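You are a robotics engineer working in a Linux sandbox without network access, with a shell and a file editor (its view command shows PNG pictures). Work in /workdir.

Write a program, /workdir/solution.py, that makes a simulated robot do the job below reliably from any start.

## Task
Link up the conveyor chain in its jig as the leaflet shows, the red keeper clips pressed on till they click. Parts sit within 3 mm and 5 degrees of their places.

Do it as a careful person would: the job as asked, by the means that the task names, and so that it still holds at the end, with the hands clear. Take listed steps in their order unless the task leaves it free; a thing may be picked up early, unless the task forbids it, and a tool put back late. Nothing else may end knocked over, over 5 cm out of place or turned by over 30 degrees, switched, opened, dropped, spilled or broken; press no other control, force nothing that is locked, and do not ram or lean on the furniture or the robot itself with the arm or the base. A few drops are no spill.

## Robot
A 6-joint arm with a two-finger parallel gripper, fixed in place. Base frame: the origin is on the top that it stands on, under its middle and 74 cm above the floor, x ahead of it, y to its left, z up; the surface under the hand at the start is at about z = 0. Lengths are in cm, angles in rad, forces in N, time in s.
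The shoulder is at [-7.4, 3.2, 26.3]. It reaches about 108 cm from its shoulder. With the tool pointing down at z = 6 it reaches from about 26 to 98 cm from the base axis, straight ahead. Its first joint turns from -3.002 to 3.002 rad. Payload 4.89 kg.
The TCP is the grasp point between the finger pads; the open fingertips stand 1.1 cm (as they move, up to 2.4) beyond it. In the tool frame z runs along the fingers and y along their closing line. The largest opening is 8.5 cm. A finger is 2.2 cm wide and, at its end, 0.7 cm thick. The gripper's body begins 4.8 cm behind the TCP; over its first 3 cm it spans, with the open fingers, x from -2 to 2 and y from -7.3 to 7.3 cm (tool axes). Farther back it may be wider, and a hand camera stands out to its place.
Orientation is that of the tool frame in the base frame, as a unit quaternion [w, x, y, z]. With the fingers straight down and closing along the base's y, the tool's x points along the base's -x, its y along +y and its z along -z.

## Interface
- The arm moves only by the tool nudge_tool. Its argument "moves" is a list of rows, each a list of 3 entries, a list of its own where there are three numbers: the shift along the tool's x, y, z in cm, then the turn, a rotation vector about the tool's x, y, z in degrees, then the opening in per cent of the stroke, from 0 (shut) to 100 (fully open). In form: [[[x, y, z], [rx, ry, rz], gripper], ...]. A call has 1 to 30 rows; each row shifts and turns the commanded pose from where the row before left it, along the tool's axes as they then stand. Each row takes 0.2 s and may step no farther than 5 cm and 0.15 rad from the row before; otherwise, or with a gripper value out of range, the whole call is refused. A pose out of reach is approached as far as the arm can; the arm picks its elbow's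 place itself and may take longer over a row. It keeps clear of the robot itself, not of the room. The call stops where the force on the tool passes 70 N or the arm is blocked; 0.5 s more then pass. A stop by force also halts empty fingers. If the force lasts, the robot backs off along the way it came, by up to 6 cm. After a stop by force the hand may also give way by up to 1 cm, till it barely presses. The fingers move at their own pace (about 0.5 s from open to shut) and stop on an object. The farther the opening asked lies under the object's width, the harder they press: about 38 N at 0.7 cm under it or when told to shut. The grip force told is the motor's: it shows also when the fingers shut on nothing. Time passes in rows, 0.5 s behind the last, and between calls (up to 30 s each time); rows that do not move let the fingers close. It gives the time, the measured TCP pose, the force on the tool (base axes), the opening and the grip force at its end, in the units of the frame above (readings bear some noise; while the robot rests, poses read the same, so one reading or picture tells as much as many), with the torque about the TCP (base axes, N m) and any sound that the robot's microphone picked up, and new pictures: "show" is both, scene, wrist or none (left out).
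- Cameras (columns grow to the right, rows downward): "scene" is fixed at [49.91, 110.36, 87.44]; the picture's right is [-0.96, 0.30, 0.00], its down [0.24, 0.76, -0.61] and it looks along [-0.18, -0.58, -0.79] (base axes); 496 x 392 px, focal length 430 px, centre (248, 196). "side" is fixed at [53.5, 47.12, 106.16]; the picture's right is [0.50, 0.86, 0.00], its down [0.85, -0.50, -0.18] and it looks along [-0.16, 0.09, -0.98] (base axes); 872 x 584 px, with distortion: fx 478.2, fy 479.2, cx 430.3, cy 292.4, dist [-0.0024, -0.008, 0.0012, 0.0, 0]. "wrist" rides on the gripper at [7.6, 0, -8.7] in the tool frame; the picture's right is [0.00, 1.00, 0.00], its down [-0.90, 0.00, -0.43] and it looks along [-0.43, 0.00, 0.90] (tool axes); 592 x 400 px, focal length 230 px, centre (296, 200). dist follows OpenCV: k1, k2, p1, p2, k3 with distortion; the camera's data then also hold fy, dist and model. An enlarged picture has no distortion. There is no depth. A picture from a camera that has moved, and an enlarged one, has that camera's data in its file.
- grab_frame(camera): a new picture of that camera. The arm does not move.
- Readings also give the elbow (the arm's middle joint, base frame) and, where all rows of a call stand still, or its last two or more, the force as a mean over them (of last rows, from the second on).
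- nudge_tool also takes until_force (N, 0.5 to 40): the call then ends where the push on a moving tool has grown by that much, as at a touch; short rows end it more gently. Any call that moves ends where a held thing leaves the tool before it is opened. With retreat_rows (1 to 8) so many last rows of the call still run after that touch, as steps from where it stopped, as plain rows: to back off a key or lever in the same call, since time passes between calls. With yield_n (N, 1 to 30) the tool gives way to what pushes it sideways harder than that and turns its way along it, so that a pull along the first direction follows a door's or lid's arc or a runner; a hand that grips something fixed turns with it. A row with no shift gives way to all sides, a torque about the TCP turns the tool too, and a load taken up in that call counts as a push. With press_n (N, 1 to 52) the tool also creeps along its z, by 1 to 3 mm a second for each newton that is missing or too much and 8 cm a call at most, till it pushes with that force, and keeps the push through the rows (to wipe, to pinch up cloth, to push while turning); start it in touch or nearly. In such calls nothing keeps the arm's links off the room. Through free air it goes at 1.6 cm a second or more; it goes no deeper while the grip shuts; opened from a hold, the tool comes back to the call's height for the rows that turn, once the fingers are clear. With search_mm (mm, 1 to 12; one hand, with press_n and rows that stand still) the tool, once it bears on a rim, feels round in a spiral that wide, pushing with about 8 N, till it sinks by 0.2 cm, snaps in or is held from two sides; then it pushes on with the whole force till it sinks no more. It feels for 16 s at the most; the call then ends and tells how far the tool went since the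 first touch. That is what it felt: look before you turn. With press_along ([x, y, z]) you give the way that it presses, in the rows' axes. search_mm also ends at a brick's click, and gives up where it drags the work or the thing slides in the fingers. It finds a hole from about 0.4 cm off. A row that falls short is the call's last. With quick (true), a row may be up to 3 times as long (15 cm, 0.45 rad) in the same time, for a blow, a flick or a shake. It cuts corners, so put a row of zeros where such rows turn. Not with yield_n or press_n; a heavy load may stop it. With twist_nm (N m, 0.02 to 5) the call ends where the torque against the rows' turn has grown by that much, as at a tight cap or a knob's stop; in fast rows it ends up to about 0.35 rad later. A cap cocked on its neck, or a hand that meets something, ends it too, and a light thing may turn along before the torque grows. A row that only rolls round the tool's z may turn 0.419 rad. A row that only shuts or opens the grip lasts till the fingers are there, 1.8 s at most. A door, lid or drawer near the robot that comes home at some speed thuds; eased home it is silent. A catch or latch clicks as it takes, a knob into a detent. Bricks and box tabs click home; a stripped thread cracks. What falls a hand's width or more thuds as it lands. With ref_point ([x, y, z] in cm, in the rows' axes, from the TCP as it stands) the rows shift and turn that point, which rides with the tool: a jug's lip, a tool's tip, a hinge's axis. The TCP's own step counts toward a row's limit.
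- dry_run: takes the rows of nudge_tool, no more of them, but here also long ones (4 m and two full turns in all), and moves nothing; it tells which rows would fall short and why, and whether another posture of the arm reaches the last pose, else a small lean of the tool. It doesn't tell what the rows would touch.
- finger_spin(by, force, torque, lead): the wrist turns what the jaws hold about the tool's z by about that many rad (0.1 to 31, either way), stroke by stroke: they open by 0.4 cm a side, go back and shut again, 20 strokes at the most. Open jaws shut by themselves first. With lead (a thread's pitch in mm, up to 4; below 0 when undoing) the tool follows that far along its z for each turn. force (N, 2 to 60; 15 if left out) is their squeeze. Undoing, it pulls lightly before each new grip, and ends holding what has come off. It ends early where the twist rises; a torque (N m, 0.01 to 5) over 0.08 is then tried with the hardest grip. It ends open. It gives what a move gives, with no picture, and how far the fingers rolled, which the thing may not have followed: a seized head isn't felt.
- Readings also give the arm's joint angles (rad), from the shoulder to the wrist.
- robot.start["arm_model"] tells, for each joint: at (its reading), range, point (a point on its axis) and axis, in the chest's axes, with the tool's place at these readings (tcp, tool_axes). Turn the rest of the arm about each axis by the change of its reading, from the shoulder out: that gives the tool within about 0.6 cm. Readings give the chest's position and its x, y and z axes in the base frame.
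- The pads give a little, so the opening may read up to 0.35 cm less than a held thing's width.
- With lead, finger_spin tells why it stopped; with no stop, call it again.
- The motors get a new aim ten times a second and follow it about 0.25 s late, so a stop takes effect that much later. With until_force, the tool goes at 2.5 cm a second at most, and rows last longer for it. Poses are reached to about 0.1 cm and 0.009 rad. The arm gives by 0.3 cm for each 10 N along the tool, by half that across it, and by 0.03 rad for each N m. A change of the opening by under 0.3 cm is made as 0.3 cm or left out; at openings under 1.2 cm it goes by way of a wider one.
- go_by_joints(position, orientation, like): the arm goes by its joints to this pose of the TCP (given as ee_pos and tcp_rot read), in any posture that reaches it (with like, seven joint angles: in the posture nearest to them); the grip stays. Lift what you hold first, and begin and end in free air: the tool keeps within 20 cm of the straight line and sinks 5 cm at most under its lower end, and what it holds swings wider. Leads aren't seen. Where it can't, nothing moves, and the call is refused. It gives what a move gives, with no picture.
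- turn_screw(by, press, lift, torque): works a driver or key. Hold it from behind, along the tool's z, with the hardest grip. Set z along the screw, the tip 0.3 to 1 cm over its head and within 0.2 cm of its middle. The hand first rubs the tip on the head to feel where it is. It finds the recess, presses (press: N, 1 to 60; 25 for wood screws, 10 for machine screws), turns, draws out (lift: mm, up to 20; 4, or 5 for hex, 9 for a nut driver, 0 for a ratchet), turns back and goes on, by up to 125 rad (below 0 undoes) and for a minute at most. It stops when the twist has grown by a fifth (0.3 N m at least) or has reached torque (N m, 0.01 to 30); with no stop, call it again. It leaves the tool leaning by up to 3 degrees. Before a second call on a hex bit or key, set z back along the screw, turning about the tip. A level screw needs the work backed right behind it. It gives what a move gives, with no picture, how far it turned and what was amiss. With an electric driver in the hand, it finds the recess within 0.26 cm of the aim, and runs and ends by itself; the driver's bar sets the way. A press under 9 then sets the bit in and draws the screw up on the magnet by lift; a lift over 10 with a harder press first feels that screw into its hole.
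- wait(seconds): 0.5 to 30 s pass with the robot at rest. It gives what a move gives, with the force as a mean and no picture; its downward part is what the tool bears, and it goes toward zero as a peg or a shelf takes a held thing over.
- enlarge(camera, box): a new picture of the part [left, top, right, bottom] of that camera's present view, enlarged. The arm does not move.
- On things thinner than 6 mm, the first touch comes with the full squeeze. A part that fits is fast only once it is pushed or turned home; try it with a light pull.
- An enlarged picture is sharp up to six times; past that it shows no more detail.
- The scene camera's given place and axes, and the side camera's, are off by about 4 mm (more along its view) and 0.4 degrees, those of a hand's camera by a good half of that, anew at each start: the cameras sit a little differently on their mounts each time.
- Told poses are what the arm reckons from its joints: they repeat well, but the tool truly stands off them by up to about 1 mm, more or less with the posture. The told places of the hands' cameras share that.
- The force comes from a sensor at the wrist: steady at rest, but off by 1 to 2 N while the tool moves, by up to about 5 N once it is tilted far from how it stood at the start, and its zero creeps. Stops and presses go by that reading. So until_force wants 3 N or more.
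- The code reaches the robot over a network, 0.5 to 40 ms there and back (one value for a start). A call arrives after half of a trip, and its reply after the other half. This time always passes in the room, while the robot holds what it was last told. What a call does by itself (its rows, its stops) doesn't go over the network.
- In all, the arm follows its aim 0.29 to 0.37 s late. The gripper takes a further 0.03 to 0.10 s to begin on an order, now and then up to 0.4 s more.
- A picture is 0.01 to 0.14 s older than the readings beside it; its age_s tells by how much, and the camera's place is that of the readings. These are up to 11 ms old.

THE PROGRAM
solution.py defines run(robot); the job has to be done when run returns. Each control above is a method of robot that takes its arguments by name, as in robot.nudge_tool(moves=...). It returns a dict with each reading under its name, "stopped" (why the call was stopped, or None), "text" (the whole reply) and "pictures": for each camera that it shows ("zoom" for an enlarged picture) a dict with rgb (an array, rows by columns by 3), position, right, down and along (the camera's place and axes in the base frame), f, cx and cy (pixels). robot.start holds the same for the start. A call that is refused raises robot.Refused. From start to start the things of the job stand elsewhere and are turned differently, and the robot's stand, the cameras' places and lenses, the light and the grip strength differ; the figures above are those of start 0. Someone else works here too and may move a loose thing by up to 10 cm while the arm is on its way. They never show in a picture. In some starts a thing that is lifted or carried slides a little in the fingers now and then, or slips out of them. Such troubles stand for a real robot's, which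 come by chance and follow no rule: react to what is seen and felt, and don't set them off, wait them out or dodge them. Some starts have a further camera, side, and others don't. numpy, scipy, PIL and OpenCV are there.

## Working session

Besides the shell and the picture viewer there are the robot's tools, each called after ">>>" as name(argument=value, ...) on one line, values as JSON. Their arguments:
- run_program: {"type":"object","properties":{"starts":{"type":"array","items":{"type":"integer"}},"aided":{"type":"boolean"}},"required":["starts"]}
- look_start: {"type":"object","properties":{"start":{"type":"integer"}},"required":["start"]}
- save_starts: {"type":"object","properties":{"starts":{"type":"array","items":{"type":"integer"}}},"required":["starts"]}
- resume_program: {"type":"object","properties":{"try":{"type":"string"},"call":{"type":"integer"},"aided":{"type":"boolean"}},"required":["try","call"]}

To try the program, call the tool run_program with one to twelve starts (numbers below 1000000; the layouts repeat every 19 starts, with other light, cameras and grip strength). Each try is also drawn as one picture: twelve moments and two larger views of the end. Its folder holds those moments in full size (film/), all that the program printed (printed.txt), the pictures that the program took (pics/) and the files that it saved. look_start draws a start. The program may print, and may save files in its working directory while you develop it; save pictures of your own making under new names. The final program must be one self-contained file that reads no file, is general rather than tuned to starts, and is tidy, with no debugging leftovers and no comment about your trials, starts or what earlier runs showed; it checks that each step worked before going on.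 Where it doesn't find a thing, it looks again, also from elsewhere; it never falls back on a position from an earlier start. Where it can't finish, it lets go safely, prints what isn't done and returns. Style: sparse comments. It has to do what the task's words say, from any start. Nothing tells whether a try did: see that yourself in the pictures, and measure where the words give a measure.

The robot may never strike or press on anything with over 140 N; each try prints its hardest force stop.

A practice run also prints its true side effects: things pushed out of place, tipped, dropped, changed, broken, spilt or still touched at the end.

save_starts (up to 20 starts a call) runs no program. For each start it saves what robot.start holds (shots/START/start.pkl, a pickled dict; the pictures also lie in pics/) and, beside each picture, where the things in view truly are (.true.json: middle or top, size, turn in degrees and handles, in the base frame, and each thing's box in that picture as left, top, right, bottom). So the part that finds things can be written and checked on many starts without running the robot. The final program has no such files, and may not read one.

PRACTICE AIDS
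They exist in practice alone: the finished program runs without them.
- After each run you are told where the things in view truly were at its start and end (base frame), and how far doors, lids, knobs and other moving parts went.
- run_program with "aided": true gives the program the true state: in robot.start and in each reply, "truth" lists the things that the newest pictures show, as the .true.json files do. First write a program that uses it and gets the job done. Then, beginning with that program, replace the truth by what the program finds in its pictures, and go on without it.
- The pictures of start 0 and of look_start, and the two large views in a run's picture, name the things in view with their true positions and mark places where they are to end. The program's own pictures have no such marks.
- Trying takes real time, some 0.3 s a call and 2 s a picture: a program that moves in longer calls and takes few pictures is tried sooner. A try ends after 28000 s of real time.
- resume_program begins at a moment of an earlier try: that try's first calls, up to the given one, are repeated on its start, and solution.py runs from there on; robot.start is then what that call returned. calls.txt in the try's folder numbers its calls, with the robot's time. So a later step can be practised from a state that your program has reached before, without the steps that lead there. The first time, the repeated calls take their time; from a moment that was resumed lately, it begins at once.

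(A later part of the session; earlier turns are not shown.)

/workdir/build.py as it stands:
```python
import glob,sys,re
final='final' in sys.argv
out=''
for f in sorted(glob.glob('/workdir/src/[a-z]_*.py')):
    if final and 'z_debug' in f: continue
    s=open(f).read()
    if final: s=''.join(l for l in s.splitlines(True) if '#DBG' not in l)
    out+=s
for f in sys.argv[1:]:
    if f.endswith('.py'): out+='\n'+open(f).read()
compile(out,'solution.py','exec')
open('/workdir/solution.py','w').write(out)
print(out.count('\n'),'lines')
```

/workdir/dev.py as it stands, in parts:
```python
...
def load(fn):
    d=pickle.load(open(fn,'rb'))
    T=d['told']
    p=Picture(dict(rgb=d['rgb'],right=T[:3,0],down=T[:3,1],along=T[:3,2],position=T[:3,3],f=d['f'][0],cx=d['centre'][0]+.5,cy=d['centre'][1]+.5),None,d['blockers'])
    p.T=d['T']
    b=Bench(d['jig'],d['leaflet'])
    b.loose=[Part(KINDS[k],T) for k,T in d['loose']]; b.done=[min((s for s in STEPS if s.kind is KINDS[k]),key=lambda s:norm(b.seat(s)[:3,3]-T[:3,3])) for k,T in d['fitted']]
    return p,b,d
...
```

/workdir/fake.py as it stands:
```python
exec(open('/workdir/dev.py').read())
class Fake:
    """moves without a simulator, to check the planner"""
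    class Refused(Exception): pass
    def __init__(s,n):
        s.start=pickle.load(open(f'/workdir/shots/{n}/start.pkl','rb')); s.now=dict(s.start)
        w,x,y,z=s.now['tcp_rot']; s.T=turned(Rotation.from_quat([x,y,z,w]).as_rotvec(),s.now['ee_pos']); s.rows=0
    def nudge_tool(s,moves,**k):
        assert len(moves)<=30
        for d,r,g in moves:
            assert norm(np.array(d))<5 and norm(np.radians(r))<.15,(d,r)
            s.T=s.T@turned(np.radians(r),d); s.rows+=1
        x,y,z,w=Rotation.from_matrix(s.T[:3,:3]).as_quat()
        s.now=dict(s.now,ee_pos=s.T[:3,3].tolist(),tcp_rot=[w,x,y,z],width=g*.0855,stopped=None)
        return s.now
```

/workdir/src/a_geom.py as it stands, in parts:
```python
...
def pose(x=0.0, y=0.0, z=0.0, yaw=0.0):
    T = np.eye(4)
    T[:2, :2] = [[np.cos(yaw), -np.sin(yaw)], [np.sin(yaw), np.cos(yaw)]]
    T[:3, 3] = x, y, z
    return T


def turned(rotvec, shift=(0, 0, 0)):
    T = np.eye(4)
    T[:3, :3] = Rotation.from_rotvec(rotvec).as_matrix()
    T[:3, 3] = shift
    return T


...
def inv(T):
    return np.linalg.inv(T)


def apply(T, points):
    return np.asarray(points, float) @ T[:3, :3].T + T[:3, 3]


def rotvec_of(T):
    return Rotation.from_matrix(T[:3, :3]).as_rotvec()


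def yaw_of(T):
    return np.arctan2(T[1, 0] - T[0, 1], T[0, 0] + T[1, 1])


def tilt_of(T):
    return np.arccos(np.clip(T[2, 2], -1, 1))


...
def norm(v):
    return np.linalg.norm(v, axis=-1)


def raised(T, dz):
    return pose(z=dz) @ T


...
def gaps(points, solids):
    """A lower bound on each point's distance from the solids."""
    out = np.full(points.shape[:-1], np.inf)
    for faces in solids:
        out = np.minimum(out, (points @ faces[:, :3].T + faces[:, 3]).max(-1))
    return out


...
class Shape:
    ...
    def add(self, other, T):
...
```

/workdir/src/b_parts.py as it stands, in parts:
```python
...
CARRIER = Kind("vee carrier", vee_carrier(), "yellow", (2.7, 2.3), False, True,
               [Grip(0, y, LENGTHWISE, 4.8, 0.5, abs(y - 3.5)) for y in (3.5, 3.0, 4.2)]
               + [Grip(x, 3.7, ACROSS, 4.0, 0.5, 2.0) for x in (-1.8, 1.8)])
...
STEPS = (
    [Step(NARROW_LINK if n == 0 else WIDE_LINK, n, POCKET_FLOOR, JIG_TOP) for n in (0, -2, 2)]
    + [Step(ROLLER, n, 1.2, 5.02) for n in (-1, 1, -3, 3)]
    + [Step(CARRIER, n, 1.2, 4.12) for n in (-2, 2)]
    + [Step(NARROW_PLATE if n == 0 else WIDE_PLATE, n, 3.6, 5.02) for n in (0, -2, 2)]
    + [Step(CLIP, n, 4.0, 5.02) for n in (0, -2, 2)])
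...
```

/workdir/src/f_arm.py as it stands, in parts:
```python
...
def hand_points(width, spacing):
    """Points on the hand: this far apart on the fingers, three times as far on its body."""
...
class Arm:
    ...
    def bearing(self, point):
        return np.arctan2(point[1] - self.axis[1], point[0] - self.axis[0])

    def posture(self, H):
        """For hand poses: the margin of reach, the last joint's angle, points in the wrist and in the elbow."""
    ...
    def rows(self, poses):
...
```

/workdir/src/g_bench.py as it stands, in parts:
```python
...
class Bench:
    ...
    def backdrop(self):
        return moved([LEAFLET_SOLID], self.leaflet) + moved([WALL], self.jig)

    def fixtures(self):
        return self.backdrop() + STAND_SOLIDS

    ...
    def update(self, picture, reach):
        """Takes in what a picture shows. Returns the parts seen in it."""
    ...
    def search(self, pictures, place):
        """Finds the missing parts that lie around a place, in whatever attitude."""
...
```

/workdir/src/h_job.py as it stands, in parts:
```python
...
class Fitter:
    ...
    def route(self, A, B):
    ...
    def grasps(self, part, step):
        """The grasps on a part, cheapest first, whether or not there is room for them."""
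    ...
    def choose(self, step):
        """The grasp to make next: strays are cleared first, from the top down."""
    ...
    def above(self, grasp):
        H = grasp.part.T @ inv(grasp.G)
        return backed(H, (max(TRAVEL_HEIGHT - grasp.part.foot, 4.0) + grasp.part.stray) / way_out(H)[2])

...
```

View /workdir/runs/019_start45/film.png

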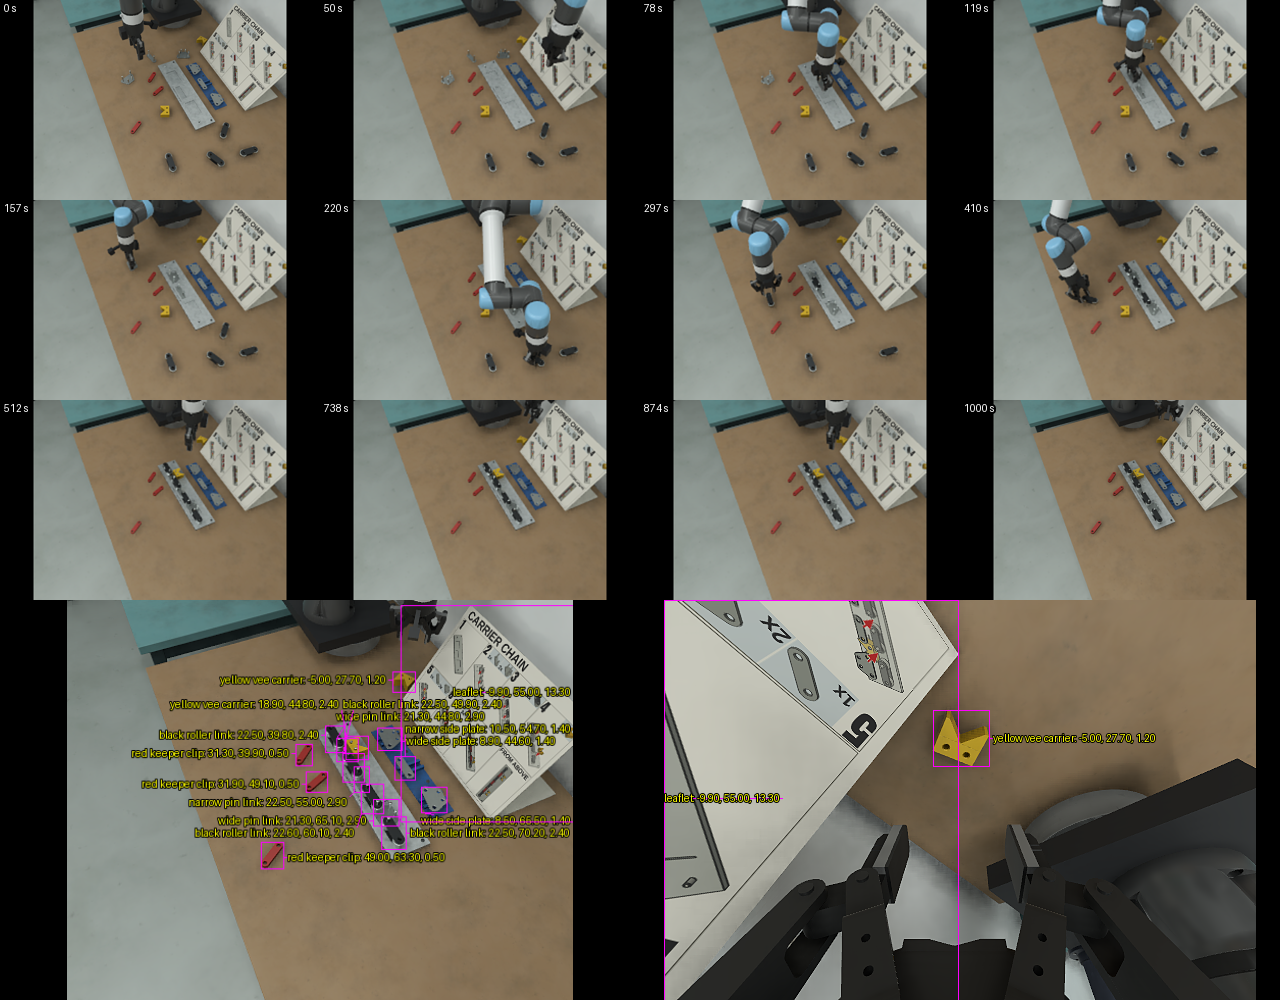

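```bash
cd /workdir; ls runs/019_start45 | head -80 | tr '\n' ' '; grep -n "vee carrier" runs/015_start26/log.txt | grep pick | cut -c1-200; cat > t32.py <<'E'
import sys; a=sys.argv[1:]; sys.argv=sys.argv[:1]
exec(open('fake.py').read())
def dbg(*a): print('     ',*a)
def dbg_picture(*a,**k): pass
def dbg_call(*a,**k): pass
fs=sorted(glob.glob('runs/019_start45/p*_sight.pkl'))
p,b,d=load(fs[-1])
j=Fitter(Fake(7)); j.bench=b; j.arm.aim=d['hand']
print('axis',j.arm.axis,'leaflet',b.leaflet[:3,3],np.degrees(yaw_of(b.leaflet)))
q=[q for q in b.loose if q.kind is CARRIER][0]; print(q.centre,np.degrees(yaw_of(q.T)))
step=STEPS[8]
seen=set()
for o in j.grasps(q,step):
    H=q.T@inv(o.G)
    poses=np.array([H,j.above(o)])
    margin,roll,wrist,elbow=j.arm.posture(poses); fx=b.fixtures()
    pts=hand_points(round(o.width+1,1),1.2)
    key=(round(o.width,1),round(np.degrees(yaw_of(H))),round(np.degrees(rotvec_of(o.G@pose(yaw=-yaw_of(o.G)))[1])))
    if key in seen: continue
    seen.add(key)
    print(key,f'cost {o.cost:.1f} margin',margin,'roll',roll.round(1),'wrist',[gaps(wrist,[s]).min().round(1)-6.5 for s in fx][:1],(gaps(wrist,fx[2:]).min()-6.5).round(1),'elbow',(gaps(elbow,b.backdrop()).min()-8).round(1),'hand',[min(gaps(apply(P,pts),[s]).min() for P in poses).round(1).item() for s in fx])
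E
python t32.py
```

```text
calls.txt film film.png log.txt p001_cal.pkl p002_cal.pkl p003_cal.pkl p004_cal.pkl p005_cal.pkl p006_cal.pkl p007_survey.pkl p008_survey.pkl p009_survey.pkl p010_survey.pkl p011_pick.pkl p012_sight.pkl p013_check.pkl p014_pick.pkl p015_pick.pkl p016_sight.pkl p017_check.pkl p018_pick.pkl p019_sight.pkl p020_pick.pkl p021_sight.pkl p022_check.pkl p023_pick.pkl p024_sight.pkl p025_check.pkl p026_pick.pkl p027_close.pkl p028_close.pkl p029_close.pkl p030_pick.pkl p031_sight.pkl p032_pick.pkl p033_sight.pkl p034_check.pkl p035_pick.pkl p036_sight.pkl p037_pick.pkl p038_sight.pkl p039_check.pkl p040_pick.pkl p041_sight.pkl p042_pick.pkl p043_sight.pkl p044_check.pkl p045_pick.pkl p046_sight.pkl p047_check.pkl p048_close.pkl p049_close.pkl p050_close.pkl p051_close.pkl p052_close.pkl p053_close.pkl p054_close.pkl p055_close.pkl p056_close.pkl p057_close.pkl p058_close.pkl p059_close.pkl p060_close.pkl p061_close.pkl p062_close.pkl p063_close.pkl p064_close.pkl p065_close.pkl p066_close.pkl p067_close.pkl p068_close.pkl p069_close.pkl p070_close.pkl p071_close.pkl p072_close.pkl p073_close.pkl p074_close.pkl p075_close.pkl p076_close.pkl axis [ 5.99 -0.01 26.31] leaflet [-0.352 55.127  0.   ] 89.89126843079595
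[-5.121 27.762  1.136] -62.35303809527479
(4.8, 28, 0) cost 0.0 margin [-0.245  1.168] roll [1. 1.] wrist [np.float64(0.5)] 2.6 elbow 3.6 hand [-0.6, 7.7, 7.2, 13.2, 14.9, 32.3]
(4.8, -152, 0) cost 0.2 margin [-0.245  1.168] roll [-2.1 -2.1] wrist [np.float64(0.5)] 2.6 elbow 3.6 hand [-0.6, 11.5, 7.2, 13.2, 14.9, 32.3]
(4.8, 28, -12) cost 2.6 margin [1.033 2.701] roll [0.8 0.8] wrist [np.float64(3.9000000000000004)] 3.6 elbow 3.8 hand [-0.3, 9.7, 8.1, 13.3, 14.9, 33.2]
(4.8, 28, 12) cost 2.6 margin [-0.235  0.77 ] roll [1.2 1.2] wrist [np.float64(2.0999999999999996)] 2.3 elbow 1.7 hand [0.3, 5.3, 6.2, 13.3, 15.0, 31.3]
(4.8, -152, -12) cost 2.8 margin [-0.235  0.77 ] roll [-2. -2.] wrist [np.float64(2.0999999999999996)] 2.3 elbow 1.7 hand [0.3, 8.3, 6.2, 13.3, 15.0, 31.3]
(4.8, -152, 12) cost 2.8 margin [1.033 2.701] roll [-2.3 -2.3] wrist [np.float64(3.9000000000000004)] 3.6 elbow 3.8 hand [-0.3, 13.6, 8.1, 13.3, 14.9, 33.2]
(4.8, 28, -20) cost 3.1 margin [2.54  4.179] roll [0.7 0.7] wrist [np.float64(5.800000000000001)] 4.7 elbow 4.5 hand [-0.6, 11.2, 8.8, 13.2, 14.9, 33.8]
(4.8, 28, 20) cost 3.1 margin [0.412 1.028] roll [1.3 1.3] wrist [np.float64(3.5)] 2.8 elbow -0.6 hand [1.0, 3.9, 5.5, 13.3, 15.0, 30.6]
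(4.8, -152, -20) cost 3.2 margin [0.412 1.028] roll [-1.8 -1.8] wrist [np.float64(3.5)] 2.8 elbow -0.6 hand [1.0, 5.9, 5.5, 13.3, 15.0, 30.6]
(4.8, -152, 20) cost 3.2 margin [2.54  4.179] roll [-2.4 -2.4] wrist [np.float64(5.800000000000001)] 4.7 elbow 4.5 hand [-0.6, 14.1, 8.8, 13.2, 14.9, 33.8]
(4.8, 28, -28) cost 3.5 margin [4.467 5.94 ] roll [0.6 0.6] wrist [np.float64(7.4)] 6.9 elbow 5.7 hand [-0.9, 12.9, 9.1, 13.5, 15.1, 34.2]
(4.8, 28, 28) cost 3.5 margin [1.476 1.659] roll [1.4 1.4] wrist [np.float64(4.9)] 4.0 elbow -3.1 hand [1.3, 2.8, 4.8, 13.4, 15.1, 29.8]
(4.8, -152, -28) cost 3.6 margin [1.476 1.659] roll [-1.7 -1.7] wrist [np.float64(4.9)] 4.0 elbow -3.1 hand [1.3, 3.7, 4.8, 13.4, 15.1, 29.8]
(4.8, -152, 28) cost 3.6 margin [4.467 5.94 ] roll [-2.5 -2.5] wrist [np.float64(7.4)] 6.9 elbow 5.7 hand [-0.9, 14.7, 9.1, 13.5, 15.1, 34.2]
(4.8, 28, -35) cost 3.9 margin [6.422 7.66 ] roll [0.5 0.5] wrist [np.float64(8.6)] 9.1 elbow 7.3 hand [-1.0, 14.3, 9.4, 14.0, 15.7, 34.4]
(4.8, 28, 35) cost 3.9 margin [2.673 2.472] roll [1.5 1.5] wrist [np.float64(5.9)] 2.7 elbow -5.2 hand [1.6, 2.0, 4.3, 13.4, 15.1, 28.9]
(4.8, -152, -35) cost 4.0 margin [2.673 2.472] roll [-1.6 -1.6] wrist [np.float64(5.9)] 2.7 elbow -5.2 hand [1.6, 2.0, 4.3, 13.4, 15.1, 28.9]
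(4.8, -152, 35) cost 4.0 margin [6.422 7.66 ] roll [-2.6 -2.6] wrist [np.float64(8.6)] 9.1 elbow 7.3 hand [-1.0, 14.9, 9.4, 14.0, 15.7, 34.4]
(4.0, 118, 0) cost 4.1 margin [1.767 3.075] roll [-0.5 -0.5] wrist [np.float64(-0.09999999999999964)] 4.6 elbow 3.6 hand [-0.3, 9.5, 6.4, 12.0, 13.7, 31.5]
(4.0, -62, 0) cost 4.1 margin [-2.234 -0.604] roll [2.5 2.5] wrist [np.float64(1.5)] 0.6 elbow 3.4 hand [-1.2, 11.2, 7.1, 12.9, 14.6, 32.1]
(4.8, 28, -42) cost 4.2 margin [8.568 9.506] roll [0.5 0.5] wrist [np.float64(9.4)] 10.1 elbow 9.2 hand [-1.2, 15.0, 9.6, 14.1, 15.8, 34.7]
(4.8, 28, 42) cost 4.2 margin [4.058 3.488] roll [1.6 1.6] wrist [np.float64(6.9)] 1.1 elbow -7.2 hand [1.8, 0.4, 3.8, 13.5, 15.2, 28.1]
(4.8, -152, -42) cost 4.3 margin [4.058 3.488] roll [-1.5 -1.5] wrist [np.float64(6.9)] 1.1 elbow -7.2 hand [1.8, 0.4, 3.8, 13.5, 15.2, 28.1]
(4.8, -152, 42) cost 4.4 margin [8.568 9.506] roll [-2.7 -2.7] wrist [np.float64(9.4)] 10.1 elbow 9.2 hand [-1.2, 15.0, 9.6, 14.1, 15.8, 34.7]
(4.0, -62, -12) cost 4.7 margin [-8.485 -7.051] roll [2.4 2.4] wrist [np.float64(5.6)] -5.7 elbow 2.9 hand [0.8, 12.1, 4.6, 10.0, 11.3, 28.9]
(4.0, 118, -12) cost 4.7 margin [7.979 9.356] roll [-0.4 -0.4] wrist [np.float64(-2.0999999999999996)] 10.6 elbow 3.1 hand [-2.0, 8.5, 8.5, 14.3, 16.0, 33.5]
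(4.0, 118, 12) cost 4.7 margin [-4.204 -3.28 ] roll [-0.6 -0.6] wrist [np.float64(2.4000000000000004)] -1.4 elbow 3.9 hand [1.3, 10.5, 4.0, 9.4, 11.1, 29.0]
(4.0, -62, 12) cost 4.7 margin [4.109 5.709] roll [2.7 2.7] wrist [np.float64(-0.5999999999999996)] 6.8 elbow 3.5 hand [-3.0, 10.2, 9.2, 15.3, 16.9, 34.2]
(4.0, -62, -20) cost 5.1 margin [-12.209 -11.505] roll [2.2 2.2] wrist [np.float64(8.3)] -10.0 elbow 3.9 hand [2.0, 12.8, 3.2, 8.6, 9.2, 26.5]
(4.0, 118, -20) cost 5.1 margin [12.103 13.383] roll [-0.4 -0.4] wrist [np.float64(-3.6)] 12.2 elbow 2.4 hand [-3.4, 7.8, 10.0, 16.1, 17.7, 35.1]
(4.0, -62, 20) cost 5.1 margin [8.276 9.728] roll [2.7 2.7] wrist [np.float64(-2.2)] 10.9 elbow 3.1 hand [-4.1, 9.4, 9.8, 16.9, 18.6, 34.9]
(4.0, 118, 20) cost 5.1 margin [-7.755 -7.661] roll [-0.7 -0.7] wrist [np.float64(5.1)] -5.4 elbow 5.3 hand [1.8, 11.1, 2.6, 7.9, 9.5, 27.7]
(4.0, -62, -28) cost 5.5 margin [-12.938 -14.025] roll [2. 2.] wrist [np.float64(10.8)] -12.3 elbow -4.6 hand [3.6, 13.4, 1.9, 7.2, 7.0, 24.3]
(4.0, 118, -28) cost 5.5 margin [16.147 17.258] roll [-0.3 -0.3] wrist [np.float64(-5.4)] 12.1 elbow 1.7 hand [-4.5, 7.0, 11.6, 17.9, 19.6, 36.7]
(4.0, -62, 28) cost 5.6 margin [12.345 13.584] roll [2.8 2.8] wrist [np.float64(-3.9)] 12.1 elbow 2.4 hand [-5.1, 8.7, 10.4, 17.5, 19.1, 35.5]
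(4.0, 118, 28) cost 5.6 margin [-10.248 -12.234] roll [-0.9 -0.9] wrist [np.float64(7.6)] -9.5 elbow 13.5 hand [2.4, 11.7, 1.5, 6.6, 8.3, 26.6]
(4.0, -62, -35) cost 5.9 margin [-8.864 -8.864] roll [1.4 1.4] wrist [np.float64(12.899999999999999)] -5.5 elbow -16.0 hand [5.1, 13.7, 0.9, 5.7, 5.0, 22.5]
(4.0, 118, -35) cost 5.9 margin [19.588 20.508] roll [-0.3 -0.3] wrist [np.float64(-7.0)] 14.6 elbow 1.1 hand [-5.4, 6.1, 13.1, 19.6, 21.3, 38.2]
(4.0, -62, 35) cost 5.9 margin [15.801 16.816] roll [2.8 2.8] wrist [np.float64(-5.5)] 11.5 elbow 1.8 hand [-5.6, 7.8, 10.6, 17.6, 19.2, 35.7]
(4.0, 118, 35) cost 5.9 margin [-10.521 -16.587] roll [-1. -1.] wrist [np.float64(9.7)] -12.8 elbow 6.3 hand [2.6, 12.0, 0.8, 5.8, 7.4, 25.7]
(4.0, -62, -42) cost 6.2 margin [-11.308 -11.308] roll [1.3 1.3] wrist [np.float64(14.8)] -5.2 elbow -10.0 hand [5.9, 13.9, -0.2, 4.0, 3.3, 21.0]
(4.0, 118, -42) cost 6.3 margin [22.916 23.614] roll [-0.3 -0.3] wrist [np.float64(-8.6)] 17.6 elbow 0.4 hand [-6.5, 5.3, 13.9, 21.2, 22.9, 38.9]
(4.0, -62, 42) cost 6.3 margin [19.141 19.904] roll [2.9 2.9] wrist [np.float64(-7.2)] 14.4 elbow 1.2 hand [-5.1, 7.0, 10.7, 17.6, 19.3, 35.7]
(4.0, 118, 42) cost 6.3 margin [ -8.661 -11.844] roll [-1.4 -1.4] wrist [np.float64(11.600000000000001)] -8.9 elbow -12.6 hand [2.7, 12.2, 0.9, 5.2, 6.7, 24.2]grep: runs/015_start26/log.txt: No such file or directory
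```

```bash
cd /workdir; ls runs/019_start37 | head -40 | tr '\n' ' '; cat t17.py; sed -n 1,30p runs/019_start37/log.txt | cut -c1-150
```

```text
calls.txt film film.png log.txt p001_cal.pkl p002_cal.pkl p003_cal.pkl p004_cal.pkl p005_cal.pkl p006_cal.pkl p007_survey.pkl p008_survey.pkl p009_survey.pkl p010_survey.pkl p011_pick.pkl p012_close.pkl p013_close.pkl p014_close.pkl p015_pick.pkl p016_pick.pkl p017_pick.pkl p018_pick.pkl p019_pick.pkl p020_pick.pkl p021_pick.pkl p022_pick.pkl p023_pick.pkl p024_pick.pkl p025_pick.pkl p026_pick.pkl p027_pick.pkl p028_pick.pkl p029_pick.pkl p030_pick.pkl p031_pick.pkl p032_pick.pkl p033_pick.pkl p034_pick.pkl p035_pick.pkl p036_pick.pkl exec(open('dev.py').read())
ims=[];names=[]
for f in sys.argv[1:]:
    f=glob.glob(f'runs/{f.split(":")[0]}/p{int(f.split(":")[1]):03d}_*.pkl')[0]
    p,b,d=load(f)
    ims.append(draw(p,[(q.kind.shape,q.T,(0,255,0)) for q in b.loose])); names.append(f[5:])
mont(ims,names,'tmp/a.png',2)
[  2|  11]    picture 1 cal
[  3|  14]    picture 2 cal
[  4|  16]    picture 3 cal
[  5|  19]    picture 4 cal
[  6|  21]    picture 5 cal
[  7|  24]    picture 6 cal
[  7|  25] calibrated [ 27.494 -54.866  -0.031] -90.13 [ 0.166  0.045 -0.658] [ 0.331 -0.135  0.167] [0.62, 0.69, 0.7, 0.73, 0.61, 0.62]
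[  8|  28]    picture 7 survey
[  9|  44]    picture 8 survey
[ 10|  55]    picture 9 survey
[ 11|  64]    picture 10 survey
[ 11|  72] survey 15 [('keeper clip', [15.8, -60.9]), ('keeper clip', [19.9, -47.3]), ('roller link', [16.6, -70.3]), ('narrow pin link', [8.4, -41.8]
[ 11|  72] ===== narrow pin link 0
[ 12|  77]    picture 11 pick
[ 12|  79] pick narrow pin link  [  8.215 -41.871   2.019] 49.518 w 5.87 cost 0.0 open 7.47 direct True lean 0.0 askew 0.0 slide [0. 0. 0.]
[ 14|  82]    call 20 {'until_force': 5} t 69.0 hand [  8.18 -41.87   3.33] F [ 0.3  0.  -0.4] w 7.43  {}
[ 15|  83]    call 6 {'until_force': 3.5} t 70.9 hand [  8.16 -41.89   2.81] F [ 0.5  0.6 -0.6] w 7.43  {}
[ 16|  84]   gripped 5.84 33.8 off [0.016 0.065 0.044] [-0.3, 0.0, 0.8]
[ 17|  85]    call 6 {} t 73.9 hand [  8.21 -41.82   9.35] F [ 0.1  0.1 -0.7] w 4.83 stopped in row 6: the held thing left the tool; the commande {}
[ 17|  85] TROUBLE narrow pin link stopped in row 6: the held thing left the tool; the commanded pose is now the measured one hand [  8.21 -41.82   9.
[ 18|  86] ===== narrow pin link 0
[ 19|  88]    picture 12 close
[ 20|  90]    picture 13 close
[ 21|  93]    picture 14 close
[ 21|  93]   forgot wide pin link [  8.354 -28.61    2.019] (np.float64(0.4017115968277626), np.float64(135.36))
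[ 21| 139]   search [('wide pin link', np.float64(12.3)), ('narrow pin link', np.float64(20.1))] [  8.148 -41.939   2.022] jig [-12.883 -19.375   2.05
[ 21| 167]   search [('wide pin link', np.float64(12.3))] [  8.225 -28.78    1.985] jig [-26.042 -19.328   2.016] tilt 0.683
[ 22| 178]    picture 15 pick
[ 23| 183]    picture 16 pick
[ 24| 187]    picture 17 pick
```

```bash
cd /workdir; python t17.py 019_start37:11 019_start37:15 019_start37:16 019_start37:17; ls runs | tr '\n' ' '
```

```text
002_start3 003_start12 004_start12 005_start12 006_start12 007_start12 008_start12 009_start12 010_start10 010_start2 010_start5 011_start12 011_start4 012_start12 013_start12 014_start12 014_start8 015_start19 015_start20 015_start21 015_start22 015_start23 015_start24 015_start25 015_start26 015_start27 015_start28 015_start29 015_start30 016_start31 016_start32 016_start33 016_start34 016_start35 016_start36 016_start37 016_start40 016_start44 016_start46 017_start32 017_start34 017_start37 017_start38 017_start39 017_start41 017_start42 017_start43 017_start44 017_start45 019_start24 019_start32 019_start37 019_start38 019_start41 019_start45 
```

View /workdir/tmp/a.png

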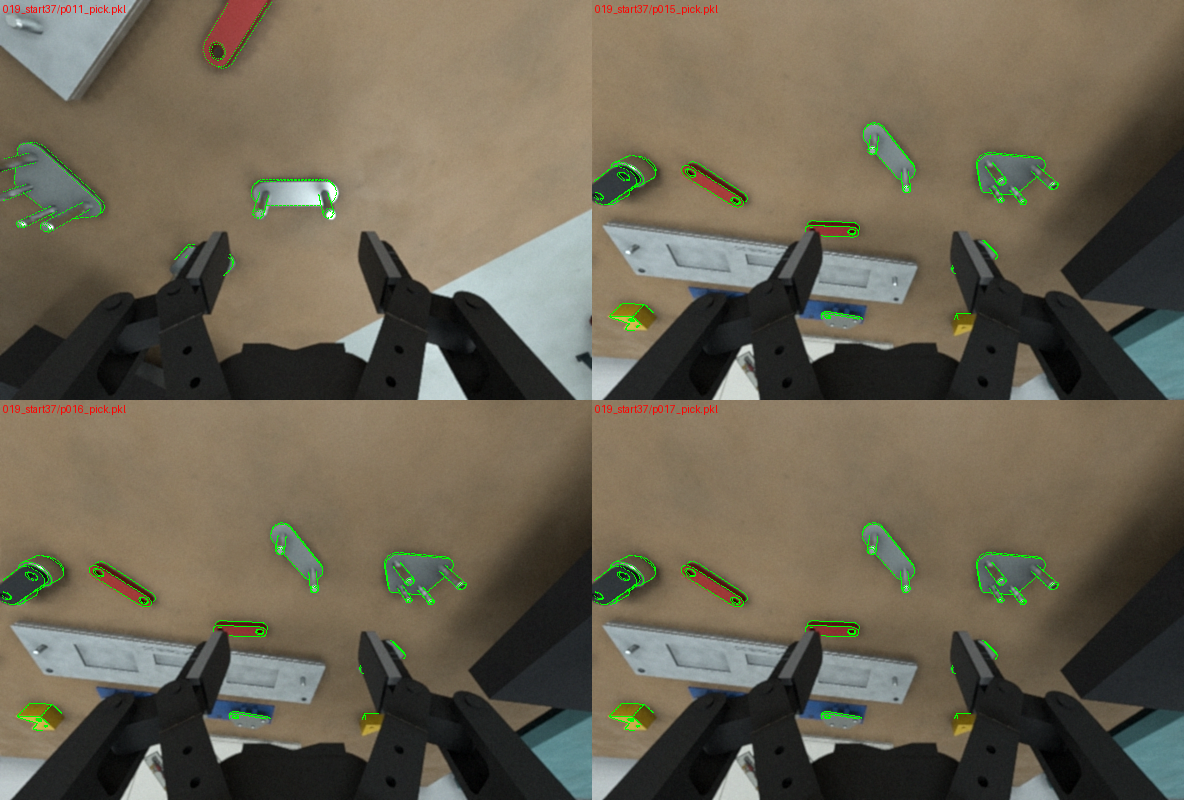

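```bash
cd /workdir; sed -n 28,50p runs/019_start37/calls.txt | cut -c1-260; cat > t33.py <<'E'
import sys; a=sys.argv[1:]; sys.argv=sys.argv[:1]
exec(open('fake.py').read())
def dbg(*a): print('     ',*a)
def dbg_picture(*a,**k): pass
def dbg_call(*a,**k): pass
for n in 14,15,16: 
    p,b,d=load(glob.glob(f'runs/019_start37/p0{n}_*.pkl')[0]); print(d['hand'][:3,3],np.degrees(yaw_of(d['hand'])),np.degrees(tilt_of(d['hand'])))
j=Fitter(Fake(37)); j.bench=b; j.arm.aim=d['hand']
for q in b.loose: print(q.kind.name,q.centre,q.detail,np.degrees(yaw_of(q.T)))
g=j.choose(STEPS[0]); print(g._replace(part=None)); print(j.above(g))
f=b.update(p,16); print([(q.kind.name,q.centre,np.degrees(yaw_of(q.T))) for q in f])
E
python t33.py
```

```text
28 73.9 s nudge_tool
29 74.9 s nudge_tool
30 76.6 s nudge_tool
31 76.6 s enlarge
32 79.7 s nudge_tool
33 79.7 s enlarge
34 86.5 s nudge_tool
35 86.5 s enlarge
36 118.1 s nudge_tool
37 118.2 s enlarge
38 121.1 s nudge_tool
39 121.1 s enlarge
40 123.9 s nudge_tool
41 123.9 s enlarge
42 126.6 s nudge_tool
43 126.6 s enlarge
44 129.3 s nudge_tool
45 130.2 s nudge_tool
46 130.2 s enlarge
47 132.9 s nudge_tool
48 133.0 s enlarge
49 135.7 s nudge_tool
50 135.7 s enlarge
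[  7.26 -42.49  17.43] 33.61968606802439 14.248851225650299
[  7.58 -42.29  14.98] 11.180712685805258 10.142434402119063
[  7.58 -42.29  14.98] 11.295236370753075 10.141442373417659
roller link [ 16.578 -70.306   1.169] 0.0 -50.4833020695708
vee carrier [ 38.773 -20.826   1.119] 0.0 -80.82213823910237
wide pin link [ 22.168 -26.3     2.019] 0.0 -8.614305225113878
wide side plate [ 41.661 -44.429   1.369] 0.0 -96.45046279868914
keeper clip [ 34.215 -84.297   0.419] 0.0 -38.30857417352574
vee carrier [ 48.11  -81.32    1.119] 0.0 -170.7611469292535
roller link [ 19.314 -84.221   1.169] 0.0 -71.70323474566477
roller link [ 23.164 -94.322   1.169] 0.0 -78.66434512403823
roller link [ 35.057 -95.704   1.169] 0.0 52.88682541096655
narrow side plate [ 41.58  -55.425   1.369] 0.0 -86.67197865624077
wide side plate [ 40.943 -65.215   1.369] 0.0 -87.60991206867965
keeper clip [ 15.762 -60.73    0.419] 0.0 54.004087680454475
keeper clip [ 19.906 -47.265   0.419] 0.0 -81.67036580740178
wide pin link [  8.205 -28.765   2.019] 0.0 -84.39517378377283
narrow pin link [  8.184 -41.972   2.019] 0.0 49.57996899331881
Grasp(part=None, G=array([[-0.   , -1.   , -0.   , -0.   ],
       [ 1.   , -0.   ,  0.   ,  0.   ],
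       [ 0.   ,  0.   ,  1.   , -2.837],
       [ 0.   ,  0.   ,  0.   ,  1.   ]]), width=5.87, cost=np.float64(0.05066380476408251), direct=True, opening=np.float64(7.470000000000001), slide=array([0., 0., 0.]))
[[  0.761   0.648   0.      8.184]
 [ -0.648   0.761   0.    -41.972]
 [  0.      0.      1.      9.337]
 [  0.      0.      0.      1.   ]]
[('narrow pin link', array([  8.183, -41.997,   2.019]), np.float64(49.67980023638319))]
```

```bash
cd /workdir; cat > exp4.py <<'E'
def run(robot):
    print(robot.start["text"]); print(robot.start["joint angles"])
    import inspect
    print(robot.start.keys())
E
python - <<'E'
import sys
sys.argv=sys.argv[:1]
exec(open('/workdir/fake.py').read())
p,b,d=load(glob.glob(f'runs/019_start37/p014_*.pkl')[0])
p2,b2,d2=load(glob.glob(f'runs/019_start37/p015_*.pkl')[0])
def dbg(*a): pass
j=Fitter(Fake(37)); j.bench=b2; j.arm.aim=d['hand']
g=j.choose(STEPS[0]); j.arm.opening=g.opening
ps=j.route(d['hand'],j.above(g))
for H in ps: print(H[:3,3],np.degrees(yaw_of(H)).round(1),np.degrees(tilt_of(H)).round(1),j.arm.posture(H)[:2])
E
python build.py exp4.py
```

```text
[  7.336 -42.445  16.756] 27.4 13.1 (np.float64(19.730523520229035), np.float64(-2.441995847675125))
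[  7.411 -42.399  16.081] 21.3 11.9 (np.float64(18.575432549342054), np.float64(-2.3320788588121326))
[  7.487 -42.353  15.407] 15.1 10.7 (np.float64(17.503810352784214), np.float64(-2.2191415497524414))
[  7.562 -42.308  14.732] 8.9 9.5 (np.float64(16.535035210322363), np.float64(-2.1035307781536092))
[  7.637 -42.262  14.058] 2.7 8.3 (np.float64(15.685914415013109), np.float64(-1.98564960660644))
[  7.712 -42.216  13.383] -3.5 7.1 (np.float64(14.969850801114898), np.float64(-1.865938702506783))
[  7.786 -42.169  12.709] -9.7 5.9 (np.float64(14.39615065393927), np.float64(-1.7448571861716977))
[  7.861 -42.123  12.034] -15.9 4.7 (np.float64(13.969563886665153), np.float64(-1.622865669374287))
[  7.935 -42.077  11.36 ] -22.0 3.6 (np.float64(13.690117923772995), np.float64(-1.5004137174288785))
[  8.01  -42.03   10.686] -28.2 2.4 (np.float64(13.553260791113779), np.float64(-1.3779328396322437))
[  8.084 -41.983  10.011] -34.4 1.2 (np.float64(13.550278234761969), np.float64(-1.2558346771342719))
[  8.158 -41.937   9.337] -40.6 0.0 (np.float64(13.668908925762736), np.float64(-1.1345127410364193))
[  8.158 -41.937   9.337] -40.6 0.0 (np.float64(13.668908925762736), np.float64(-1.1345127410364193))
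1860 lines
```

>>> resume_program(try="019_start37", call=36)

```text
start 37: the program ran to its end; ended at 118 s after 0 calls; force stops 0; side effects: none; picture: runs/020_start37/film.png
truly, at the start (base frame, cm): wide pin link middle [22.1, -26.4, 2.1], turned -9.0 degrees; wide side plate middle [41.6, -44.4, 1.4], turned -96.0 degrees; narrow pin link middle [8.3, -41.8, 2.1], turned -130.0 degrees; narrow side plate middle [41.4, -55.2, 1.4], turned -87.0 degrees; wide pin link middle [8.2, -28.7, 2.1], turned -84.0 degrees; wide side plate middle [40.8, -65.0, 1.4], turned -87.0 degrees; black roller link middle [19.2, -84.2, 1.2], turned -72.0 degrees; black roller link middle [23.1, -94.2, 1.2], turned -79.0 degrees; black roller link middle [16.7, -70.1, 1.2], turned -50.0 degrees; black roller link middle [35.0, -95.5, 1.2], turned 53.0 degrees; yellow vee carrier middle [38.7, -20.9, 1.2], turned -81.0 degrees; yellow vee carrier middle [47.9, -81.2, 1.2], turned -171.0 degrees; red keeper clip middle [15.9, -60.7, 0.5], turned -126.0 degrees; red keeper clip middle [19.9, -47.1, 0.5], turned -81.0 degrees; red keeper clip middle [34.1, -84.2, 0.5], turned -38.0 degrees
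truly, at the end (base frame, cm): wide pin link middle [22.1, -26.4, 2.1], turned -9.0 degrees; wide side plate middle [41.6, -44.4, 1.4], turned -96.0 degrees; narrow pin link middle [8.1, -41.9, 2.1], turned -130.0 degrees; narrow side plate middle [41.4, -55.2, 1.4], turned -87.0 degrees; wide pin link middle [8.2, -28.7, 2.1], turned -84.0 degrees; wide side plate middle [40.8, -65.0, 1.4], turned -87.0 degrees; black roller link middle [19.2, -84.2, 1.2], turned -72.0 degrees; black roller link middle [23.1, -94.2, 1.2], turned -79.0 degrees; black roller link middle [16.7, -70.1, 1.2], turned -50.0 degrees; black roller link middle [35.0, -95.5, 1.2], turned 53.0 degrees; yellow vee carrier middle [38.7, -20.9, 1.2], turned -81.0 degrees; yellow vee carrier middle [47.9, -81.2, 1.2], turned -171.0 degrees; red keeper clip middle [15.9, -60.7, 0.5], turned -126.0 degrees; red keeper clip middle [19.9, -47.1, 0.5], turned -81.0 degrees; red keeper clip middle [34.1, -84.2, 0.5], turned -38.0 degrees
time: 118.1
ee_pos: [7.57, -42.29, 14.99]
tcp_rot: [0.088, -0.097, 0.991, 0.008]
wrist_force: [0.2, 0.3, 0.1]
ft_torque: [-0.05, 0.01, 0.0]
width: 7.39
grasp_force: 0.0
joint angles: [-1.948, 0.105, 0.0, 2.292, 2.302, 1.421, -2.15]
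elbow: [4.98, -4.38, 68.59]
out of reach, approached as far as the arm can: row 5 (row 5: the arm would meet the robot's body; short by 0.7 cm and 0.105 rad)
joints allow a turn about the tool's z of: [5.061, -0.873]
chest position: [0.0, -0.01, 26.3]
chest axes: [[1.0, 0.0, 0.0], [0.0, 1.0, 0.0], [0.0, 0.0, 1.0]]
[-1.948, 0.105, 0.0, 2.292, 2.302, 1.421, -2.15]
dict_keys(['stopped', 'text', 'time', 'ee_pos', 'tcp_rot', 'wrist_force', 'ft_torque', 'width', 'grasp_force', 'joint angles', 'elbow', 'out of reach, approached as far as the arm can', "joints allow a turn about the tool's z of", 'chest position', 'chest axes', 'pictures', 'arm_model'])
```

```bash
cd /workdir; cat > exp4.py <<'E'
def run(robot):
    f=Fitter(robot); arm=f.arm
    def dry(poses):
        r=robot.dry_run(moves=arm.rows(poses)); return r
    def at(r,b,z,roll=0,pitch=0):
        H=pose(arm.axis[0]+r*np.cos(b),arm.axis[1]+r*np.sin(b),z)
        return H@pose(yaw=arm.posture(H)[1]-roll)@turned([0,pitch,0])
    r=dry([raised(arm.aim,1)]); print(r)
    b0=arm.bearing(arm.aim[:3,3])
    import re
    def first(poses):
        r=dry(poses); t=r["text"]
        m=re.search(r"row (\d+)[^\n]*",t)
        if not m: return None,t[:80]
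        return int(m.group(1))-1,m.group(0)[:110]
    shown=False
    for rad in 30,42,60,80:
      for z in 3,10,25:
        poses=[at(50,b0,25),at(50,(b0-1)/2,25),at(50,-1,25),at(rad,-1.1,z)]+[at(rad,b,z) for b in np.linspace(-1.2,-2.2,26)]
        if not shown: print(dry(poses)); shown=True
        i,t=first(poses)
        if i is not None:
            H=poses[i]; d=H[:3,3]-arm.axis
            print('neg',rad,z,'q1',round(np.arctan2(d[1],d[0])-np.arcsin(13.35/norm(d[:2])),2),t)
        else: print('neg',rad,z,t)
    for b in -1.3,0,1.2,1.95:
      for z in 3,10:
       for roll in 0,-1.5,1.5,2.8:
        poses=[at(50,b0,25),at(50,(b0+b)/2,25),at(50,b,25,roll),at(36,b,z,roll)]+[at(r,b,z,roll) for r in np.linspace(35,15,26)]
        i,t=first(poses)
        if i is not None:
            H=poses[i]; d=H[:3,3]-arm.axis
            print('near',b,z,roll,'r',round(norm(d[:2]),1),'margin',arm.posture(H)[0].round(1),t)
        else: print('near',b,z,roll,t)
E
python build.py exp4.py
```

```text
1890 lines
```

>>> run_program(starts=[37])

```text
start 37: the program ran to its end; ended at 1 s after 46 calls; force stops 0; side effects: none; picture: runs/021_start37/film.png
truly, at the start (base frame, cm): wide pin link middle [22.1, -26.4, 2.1], turned -9.0 degrees; wide side plate middle [41.6, -44.4, 1.4], turned -96.0 degrees; narrow pin link middle [8.3, -41.8, 2.1], turned -130.0 degrees; narrow side plate middle [41.4, -55.2, 1.4], turned -87.0 degrees; wide pin link middle [8.2, -28.7, 2.1], turned -84.0 degrees; wide side plate middle [40.8, -65.0, 1.4], turned -87.0 degrees; black roller link middle [19.2, -84.2, 1.2], turned -72.0 degrees; black roller link middle [23.1, -94.2, 1.2], turned -79.0 degrees; black roller link middle [16.7, -70.1, 1.2],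 turned -50.0 degrees; black roller link middle [35.0, -95.5, 1.2], turned 53.0 degrees; yellow vee carrier middle [38.7, -20.9, 1.2], turned -81.0 degrees; yellow vee carrier middle [47.9, -81.2, 1.2], turned -171.0 degrees; red keeper clip middle [15.9, -60.7, 0.5], turned -126.0 degrees; red keeper clip middle [19.9, -47.1, 0.5], turned -81.0 degrees; red keeper clip middle [34.1, -84.2, 0.5], turned -38.0 degrees
truly, at the end (base frame, cm): wide pin link middle [22.1, -26.4, 2.1], turned -9.0 degrees; wide side plate middle [41.6, -44.4, 1.4], turned -96.0 degrees; narrow pin link middle [8.3, -41.8, 2.1], turned -130.0 degrees; narrow side plate middle [41.4, -55.2, 1.4], turned -87.0 degrees; wide pin link middle [8.2, -28.7, 2.1], turned -84.0 degrees; wide side plate middle [40.8, -65.0, 1.4], turned -87.0 degrees; black roller link middle [19.2, -84.2, 1.2], turned -72.0 degrees; black roller link middle [23.1, -94.2, 1.2], turned -79.0 degrees; black roller link middle [16.7, -70.1, 1.2], turned -50.0 degrees; black roller link middle [35.0, -95.5, 1.2], turned 53.0 degrees; yellow vee carrier middle [38.7, -20.9, 1.2], turned -81.0 degrees; yellow vee carrier middle [47.9, -81.2, 1.2], turned -171.0 degrees; red keeper clip middle [15.9, -60.7, 0.5], turned -126.0 degrees; red keeper clip middle [19.9, -47.1, 0.5], turned -81.0 degrees; red keeper clip middle [34.1, -84.2, 0.5], turned -38.0 degrees
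eet the robot's body; s
near 0 10 2.8 r 26.2 margin -2.2 row 16, 17, 18, 19, 20, 21, 22, 23, 24, 25, 26, 27, 28, 29, 30 (row 16: the arm would meet the robot's body; s
near 1.2 3 0 r 27.8 margin -2.6 row 14, 15, 16, 17, 18, 19, 20, 21, 22, 23, 24, 25, 26, 27, 28, 29, 30 (row 14: the arm would meet the robot's
near 1.2 3 -1.5 r 27.8 margin -2.6 row 14, 15, 16, 17, 18, 19, 20, 21, 22, 23, 24, 25, 26, 27, 28, 29, 30 (row 14: the arm would meet the robot's
near 1.2 3 1.5 r 27.8 margin -2.6 row 14, 15, 16, 17, 18, 19, 20, 21, 22, 23, 24, 25, 26, 27, 28, 29, 30 (row 14: the arm would meet the robot's
near 1.2 3 2.8 r 27.8 margin -2.6 row 14, 15, 16, 17, 18, 19, 20, 21, 22, 23, 24, 25, 26, 27, 28, 29, 30 (row 14: the arm would meet the robot's
near 1.2 10 0 r 26.2 margin -2.2 row 16, 17, 18, 19, 20, 21, 22, 23, 24, 25, 26, 27, 28, 29, 30 (row 16: the arm would meet the robot's body; s
near 1.2 10 -1.5 r 26.2 margin -2.2 row 16, 17, 18, 19, 20, 21, 22, 23, 24, 25, 26, 27, 28, 29, 30 (row 16: the arm would meet the robot's body; s
near 1.2 10 1.5 r 26.2 margin -2.2 row 16, 17, 18, 19, 20, 21, 22, 23, 24, 25, 26, 27, 28, 29, 30 (row 16: the arm would meet the robot's body; s
near 1.2 10 2.8 r 26.2 margin -2.2 row 16, 17, 18, 19, 20, 21, 22, 23, 24, 25, 26, 27, 28, 29, 30 (row 16: the arm would meet the robot's body; s
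near 1.95 3 0 r 50.0 margin 27.5 row 3, 4, 5, 6, 7, 8, 9, 10, 11, 12, 13, 14, 15, 16, 17, 18, 19, 20, 21, 22, 23, 24, 25, 26, 27, 28, 29, 30 (r
near 1.95 3 -1.5 r 50.0 margin 27.5 row 3, 4, 5, 6, 7, 8, 9, 10, 11, 12, 13, 14, 15, 16, 17, 18, 19, 20, 21, 22, 23, 24, 25, 26, 27, 28, 29, 30 (r
near 1.95 3 1.5 r 50.0 margin 27.5 row 3, 4, 5, 6, 7, 8, 9, 10, 11, 12, 13, 14, 15, 16, 17, 18, 19, 20, 21, 22, 23, 24, 25, 26, 27, 28, 29, 30 (r
near 1.95 3 2.8 r 50.0 margin 27.5 row 3, 4, 5, 6, 7, 8, 9, 10, 11, 12, 13, 14, 15, 16, 17, 18, 19, 20, 21, 22, 23, 24, 25, 26, 27, 28, 29, 30 (r
near 1.95 10 0 r 50.0 margin 27.5 row 3, 4, 5, 6, 7, 8, 9, 10, 11, 12, 13, 14, 15, 16, 17, 18, 19, 20, 21, 22, 23, 24, 25, 26, 27, 28, 29, 30 (r
near 1.95 10 -1.5 r 50.0 margin 27.5 row 3, 4, 5, 6, 7, 8, 9, 10, 11, 12, 13, 14, 15, 16, 17, 18, 19, 20, 21, 22, 23, 24, 25, 26, 27, 28, 29, 30 (r
near 1.95 10 1.5 r 50.0 margin 27.5 row 3, 4, 5, 6, 7, 8, 9, 10, 11, 12, 13, 14, 15, 16, 17, 18, 19, 20, 21, 22, 23, 24, 25, 26, 27, 28, 29, 30 (r
near 1.95 10 2.8 r 50.0 margin 27.5 row 3, 4, 5, 6, 7, 8, 9, 10, 11, 12, 13, 14, 15, 16, 17, 18, 19, 20, 21, 22, 23, 24, 25, 26, 27, 28, 29, 30 (r
```

```bash
cd /workdir; sed 's/row [0-9]*\(, [0-9]*\)\+/row../' runs/021_start37/printed.txt | cut -c1-700 | grep -v "near.* \(-1.5\|1.5\) r" | head -34
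```

```text
{'stopped': None, 'text': 'every row is in reach', 'every row is in reach': '', 'pictures': {}}
{'stopped': None, 'text': "would fall short: row.. (row 12: the arm would meet the robot's body; short by 1.2 cm and 0.035 rad; no clear posture reaches the last pose from here)", 'would fall short': "row 12, 13, 14, 15, 16, 17, 18, 19, 20, 21, 22, 23, 24, 25, 26, 27, 28, 29, 30 (row 12: the arm would meet the robot's body; short by 1.2 cm and 0.035 rad; no clear posture reaches the last pose from here)", 'pictures': {}}
neg 30 3 q1 -1.94 row.. (row 12: the arm would meet the
neg 30 10 q1 -1.98 row.. (row 13: the arm would meet the rob
neg 30 25 q1 -1.98 row.. (row 13: the arm would meet the rob
neg 42 3 q1 -1.92 row.. (row 15: the arm would meet the robot's bod
neg 42 10 q1 -1.96 row.. (row 16: the arm would meet the robot's body; s
neg 42 25 q1 -1.92 row.. (row 15: the arm would meet the robot's bod
neg 60 3 q1 -2.02 row.. (row 20: the arm would meet the robot's body; short by 0.8 cm a
neg 60 10 q1 -1.98 row.. (row 19: the arm would meet the robot's body; short by 2.3 
neg 60 25 q1 -1.9 row.. (row 17: the arm would meet the robot's body; short
neg 80 3 every row is in reach
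neg 80 10 every row is in reach
neg 80 25 q1 -2.13 row.. (row 24: the arm would meet the robot's body; short by 1.9 cm and 0.017 rad; no
near -1.3 3 0 r 27.8 margin -2.6 row.. (row 14: the arm would meet the robot's
near -1.3 3 2.8 r 27.8 margin -2.6 row.. (row 14: the arm would meet the robot's
near -1.3 10 0 r 26.2 margin -2.2 row.. (row 16: the arm would meet the robot's body; s
near -1.3 10 2.8 r 26.2 margin -2.2 row.. (row 16: the arm would meet the robot's body; s
near 0 3 0 r 27.8 margin -2.6 row.. (row 14: the arm would meet the robot's
near 0 3 2.8 r 27.8 margin -2.6 row.. (row 14: the arm would meet the robot's
near 0 10 0 r 26.2 margin -2.2 row.. (row 16: the arm would meet the robot's body; s
near 0 10 2.8 r 26.2 margin -2.2 row.. (row 16: the arm would meet the robot's body; s
near 1.2 3 0 r 27.8 margin -2.6 row.. (row 14: the arm would meet the robot's
near 1.2 3 2.8 r 27.8 margin -2.6 row.. (row 14: the arm would meet the robot's
near 1.2 10 0 r 26.2 margin -2.2 row.. (row 16: the arm would meet the robot's body; s
near 1.2 10 2.8 r 26.2 margin -2.2 row.. (row 16: the arm would meet the robot's body; s
near 1.95 3 0 r 50.0 margin 27.5 row.. (r
near 1.95 3 2.8 r 50.0 margin 27.5 row.. (r
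near 1.95 10 0 r 50.0 margin 27.5 row.. (r
near 1.95 10 2.8 r 50.0 margin 27.5 row.. (r
```

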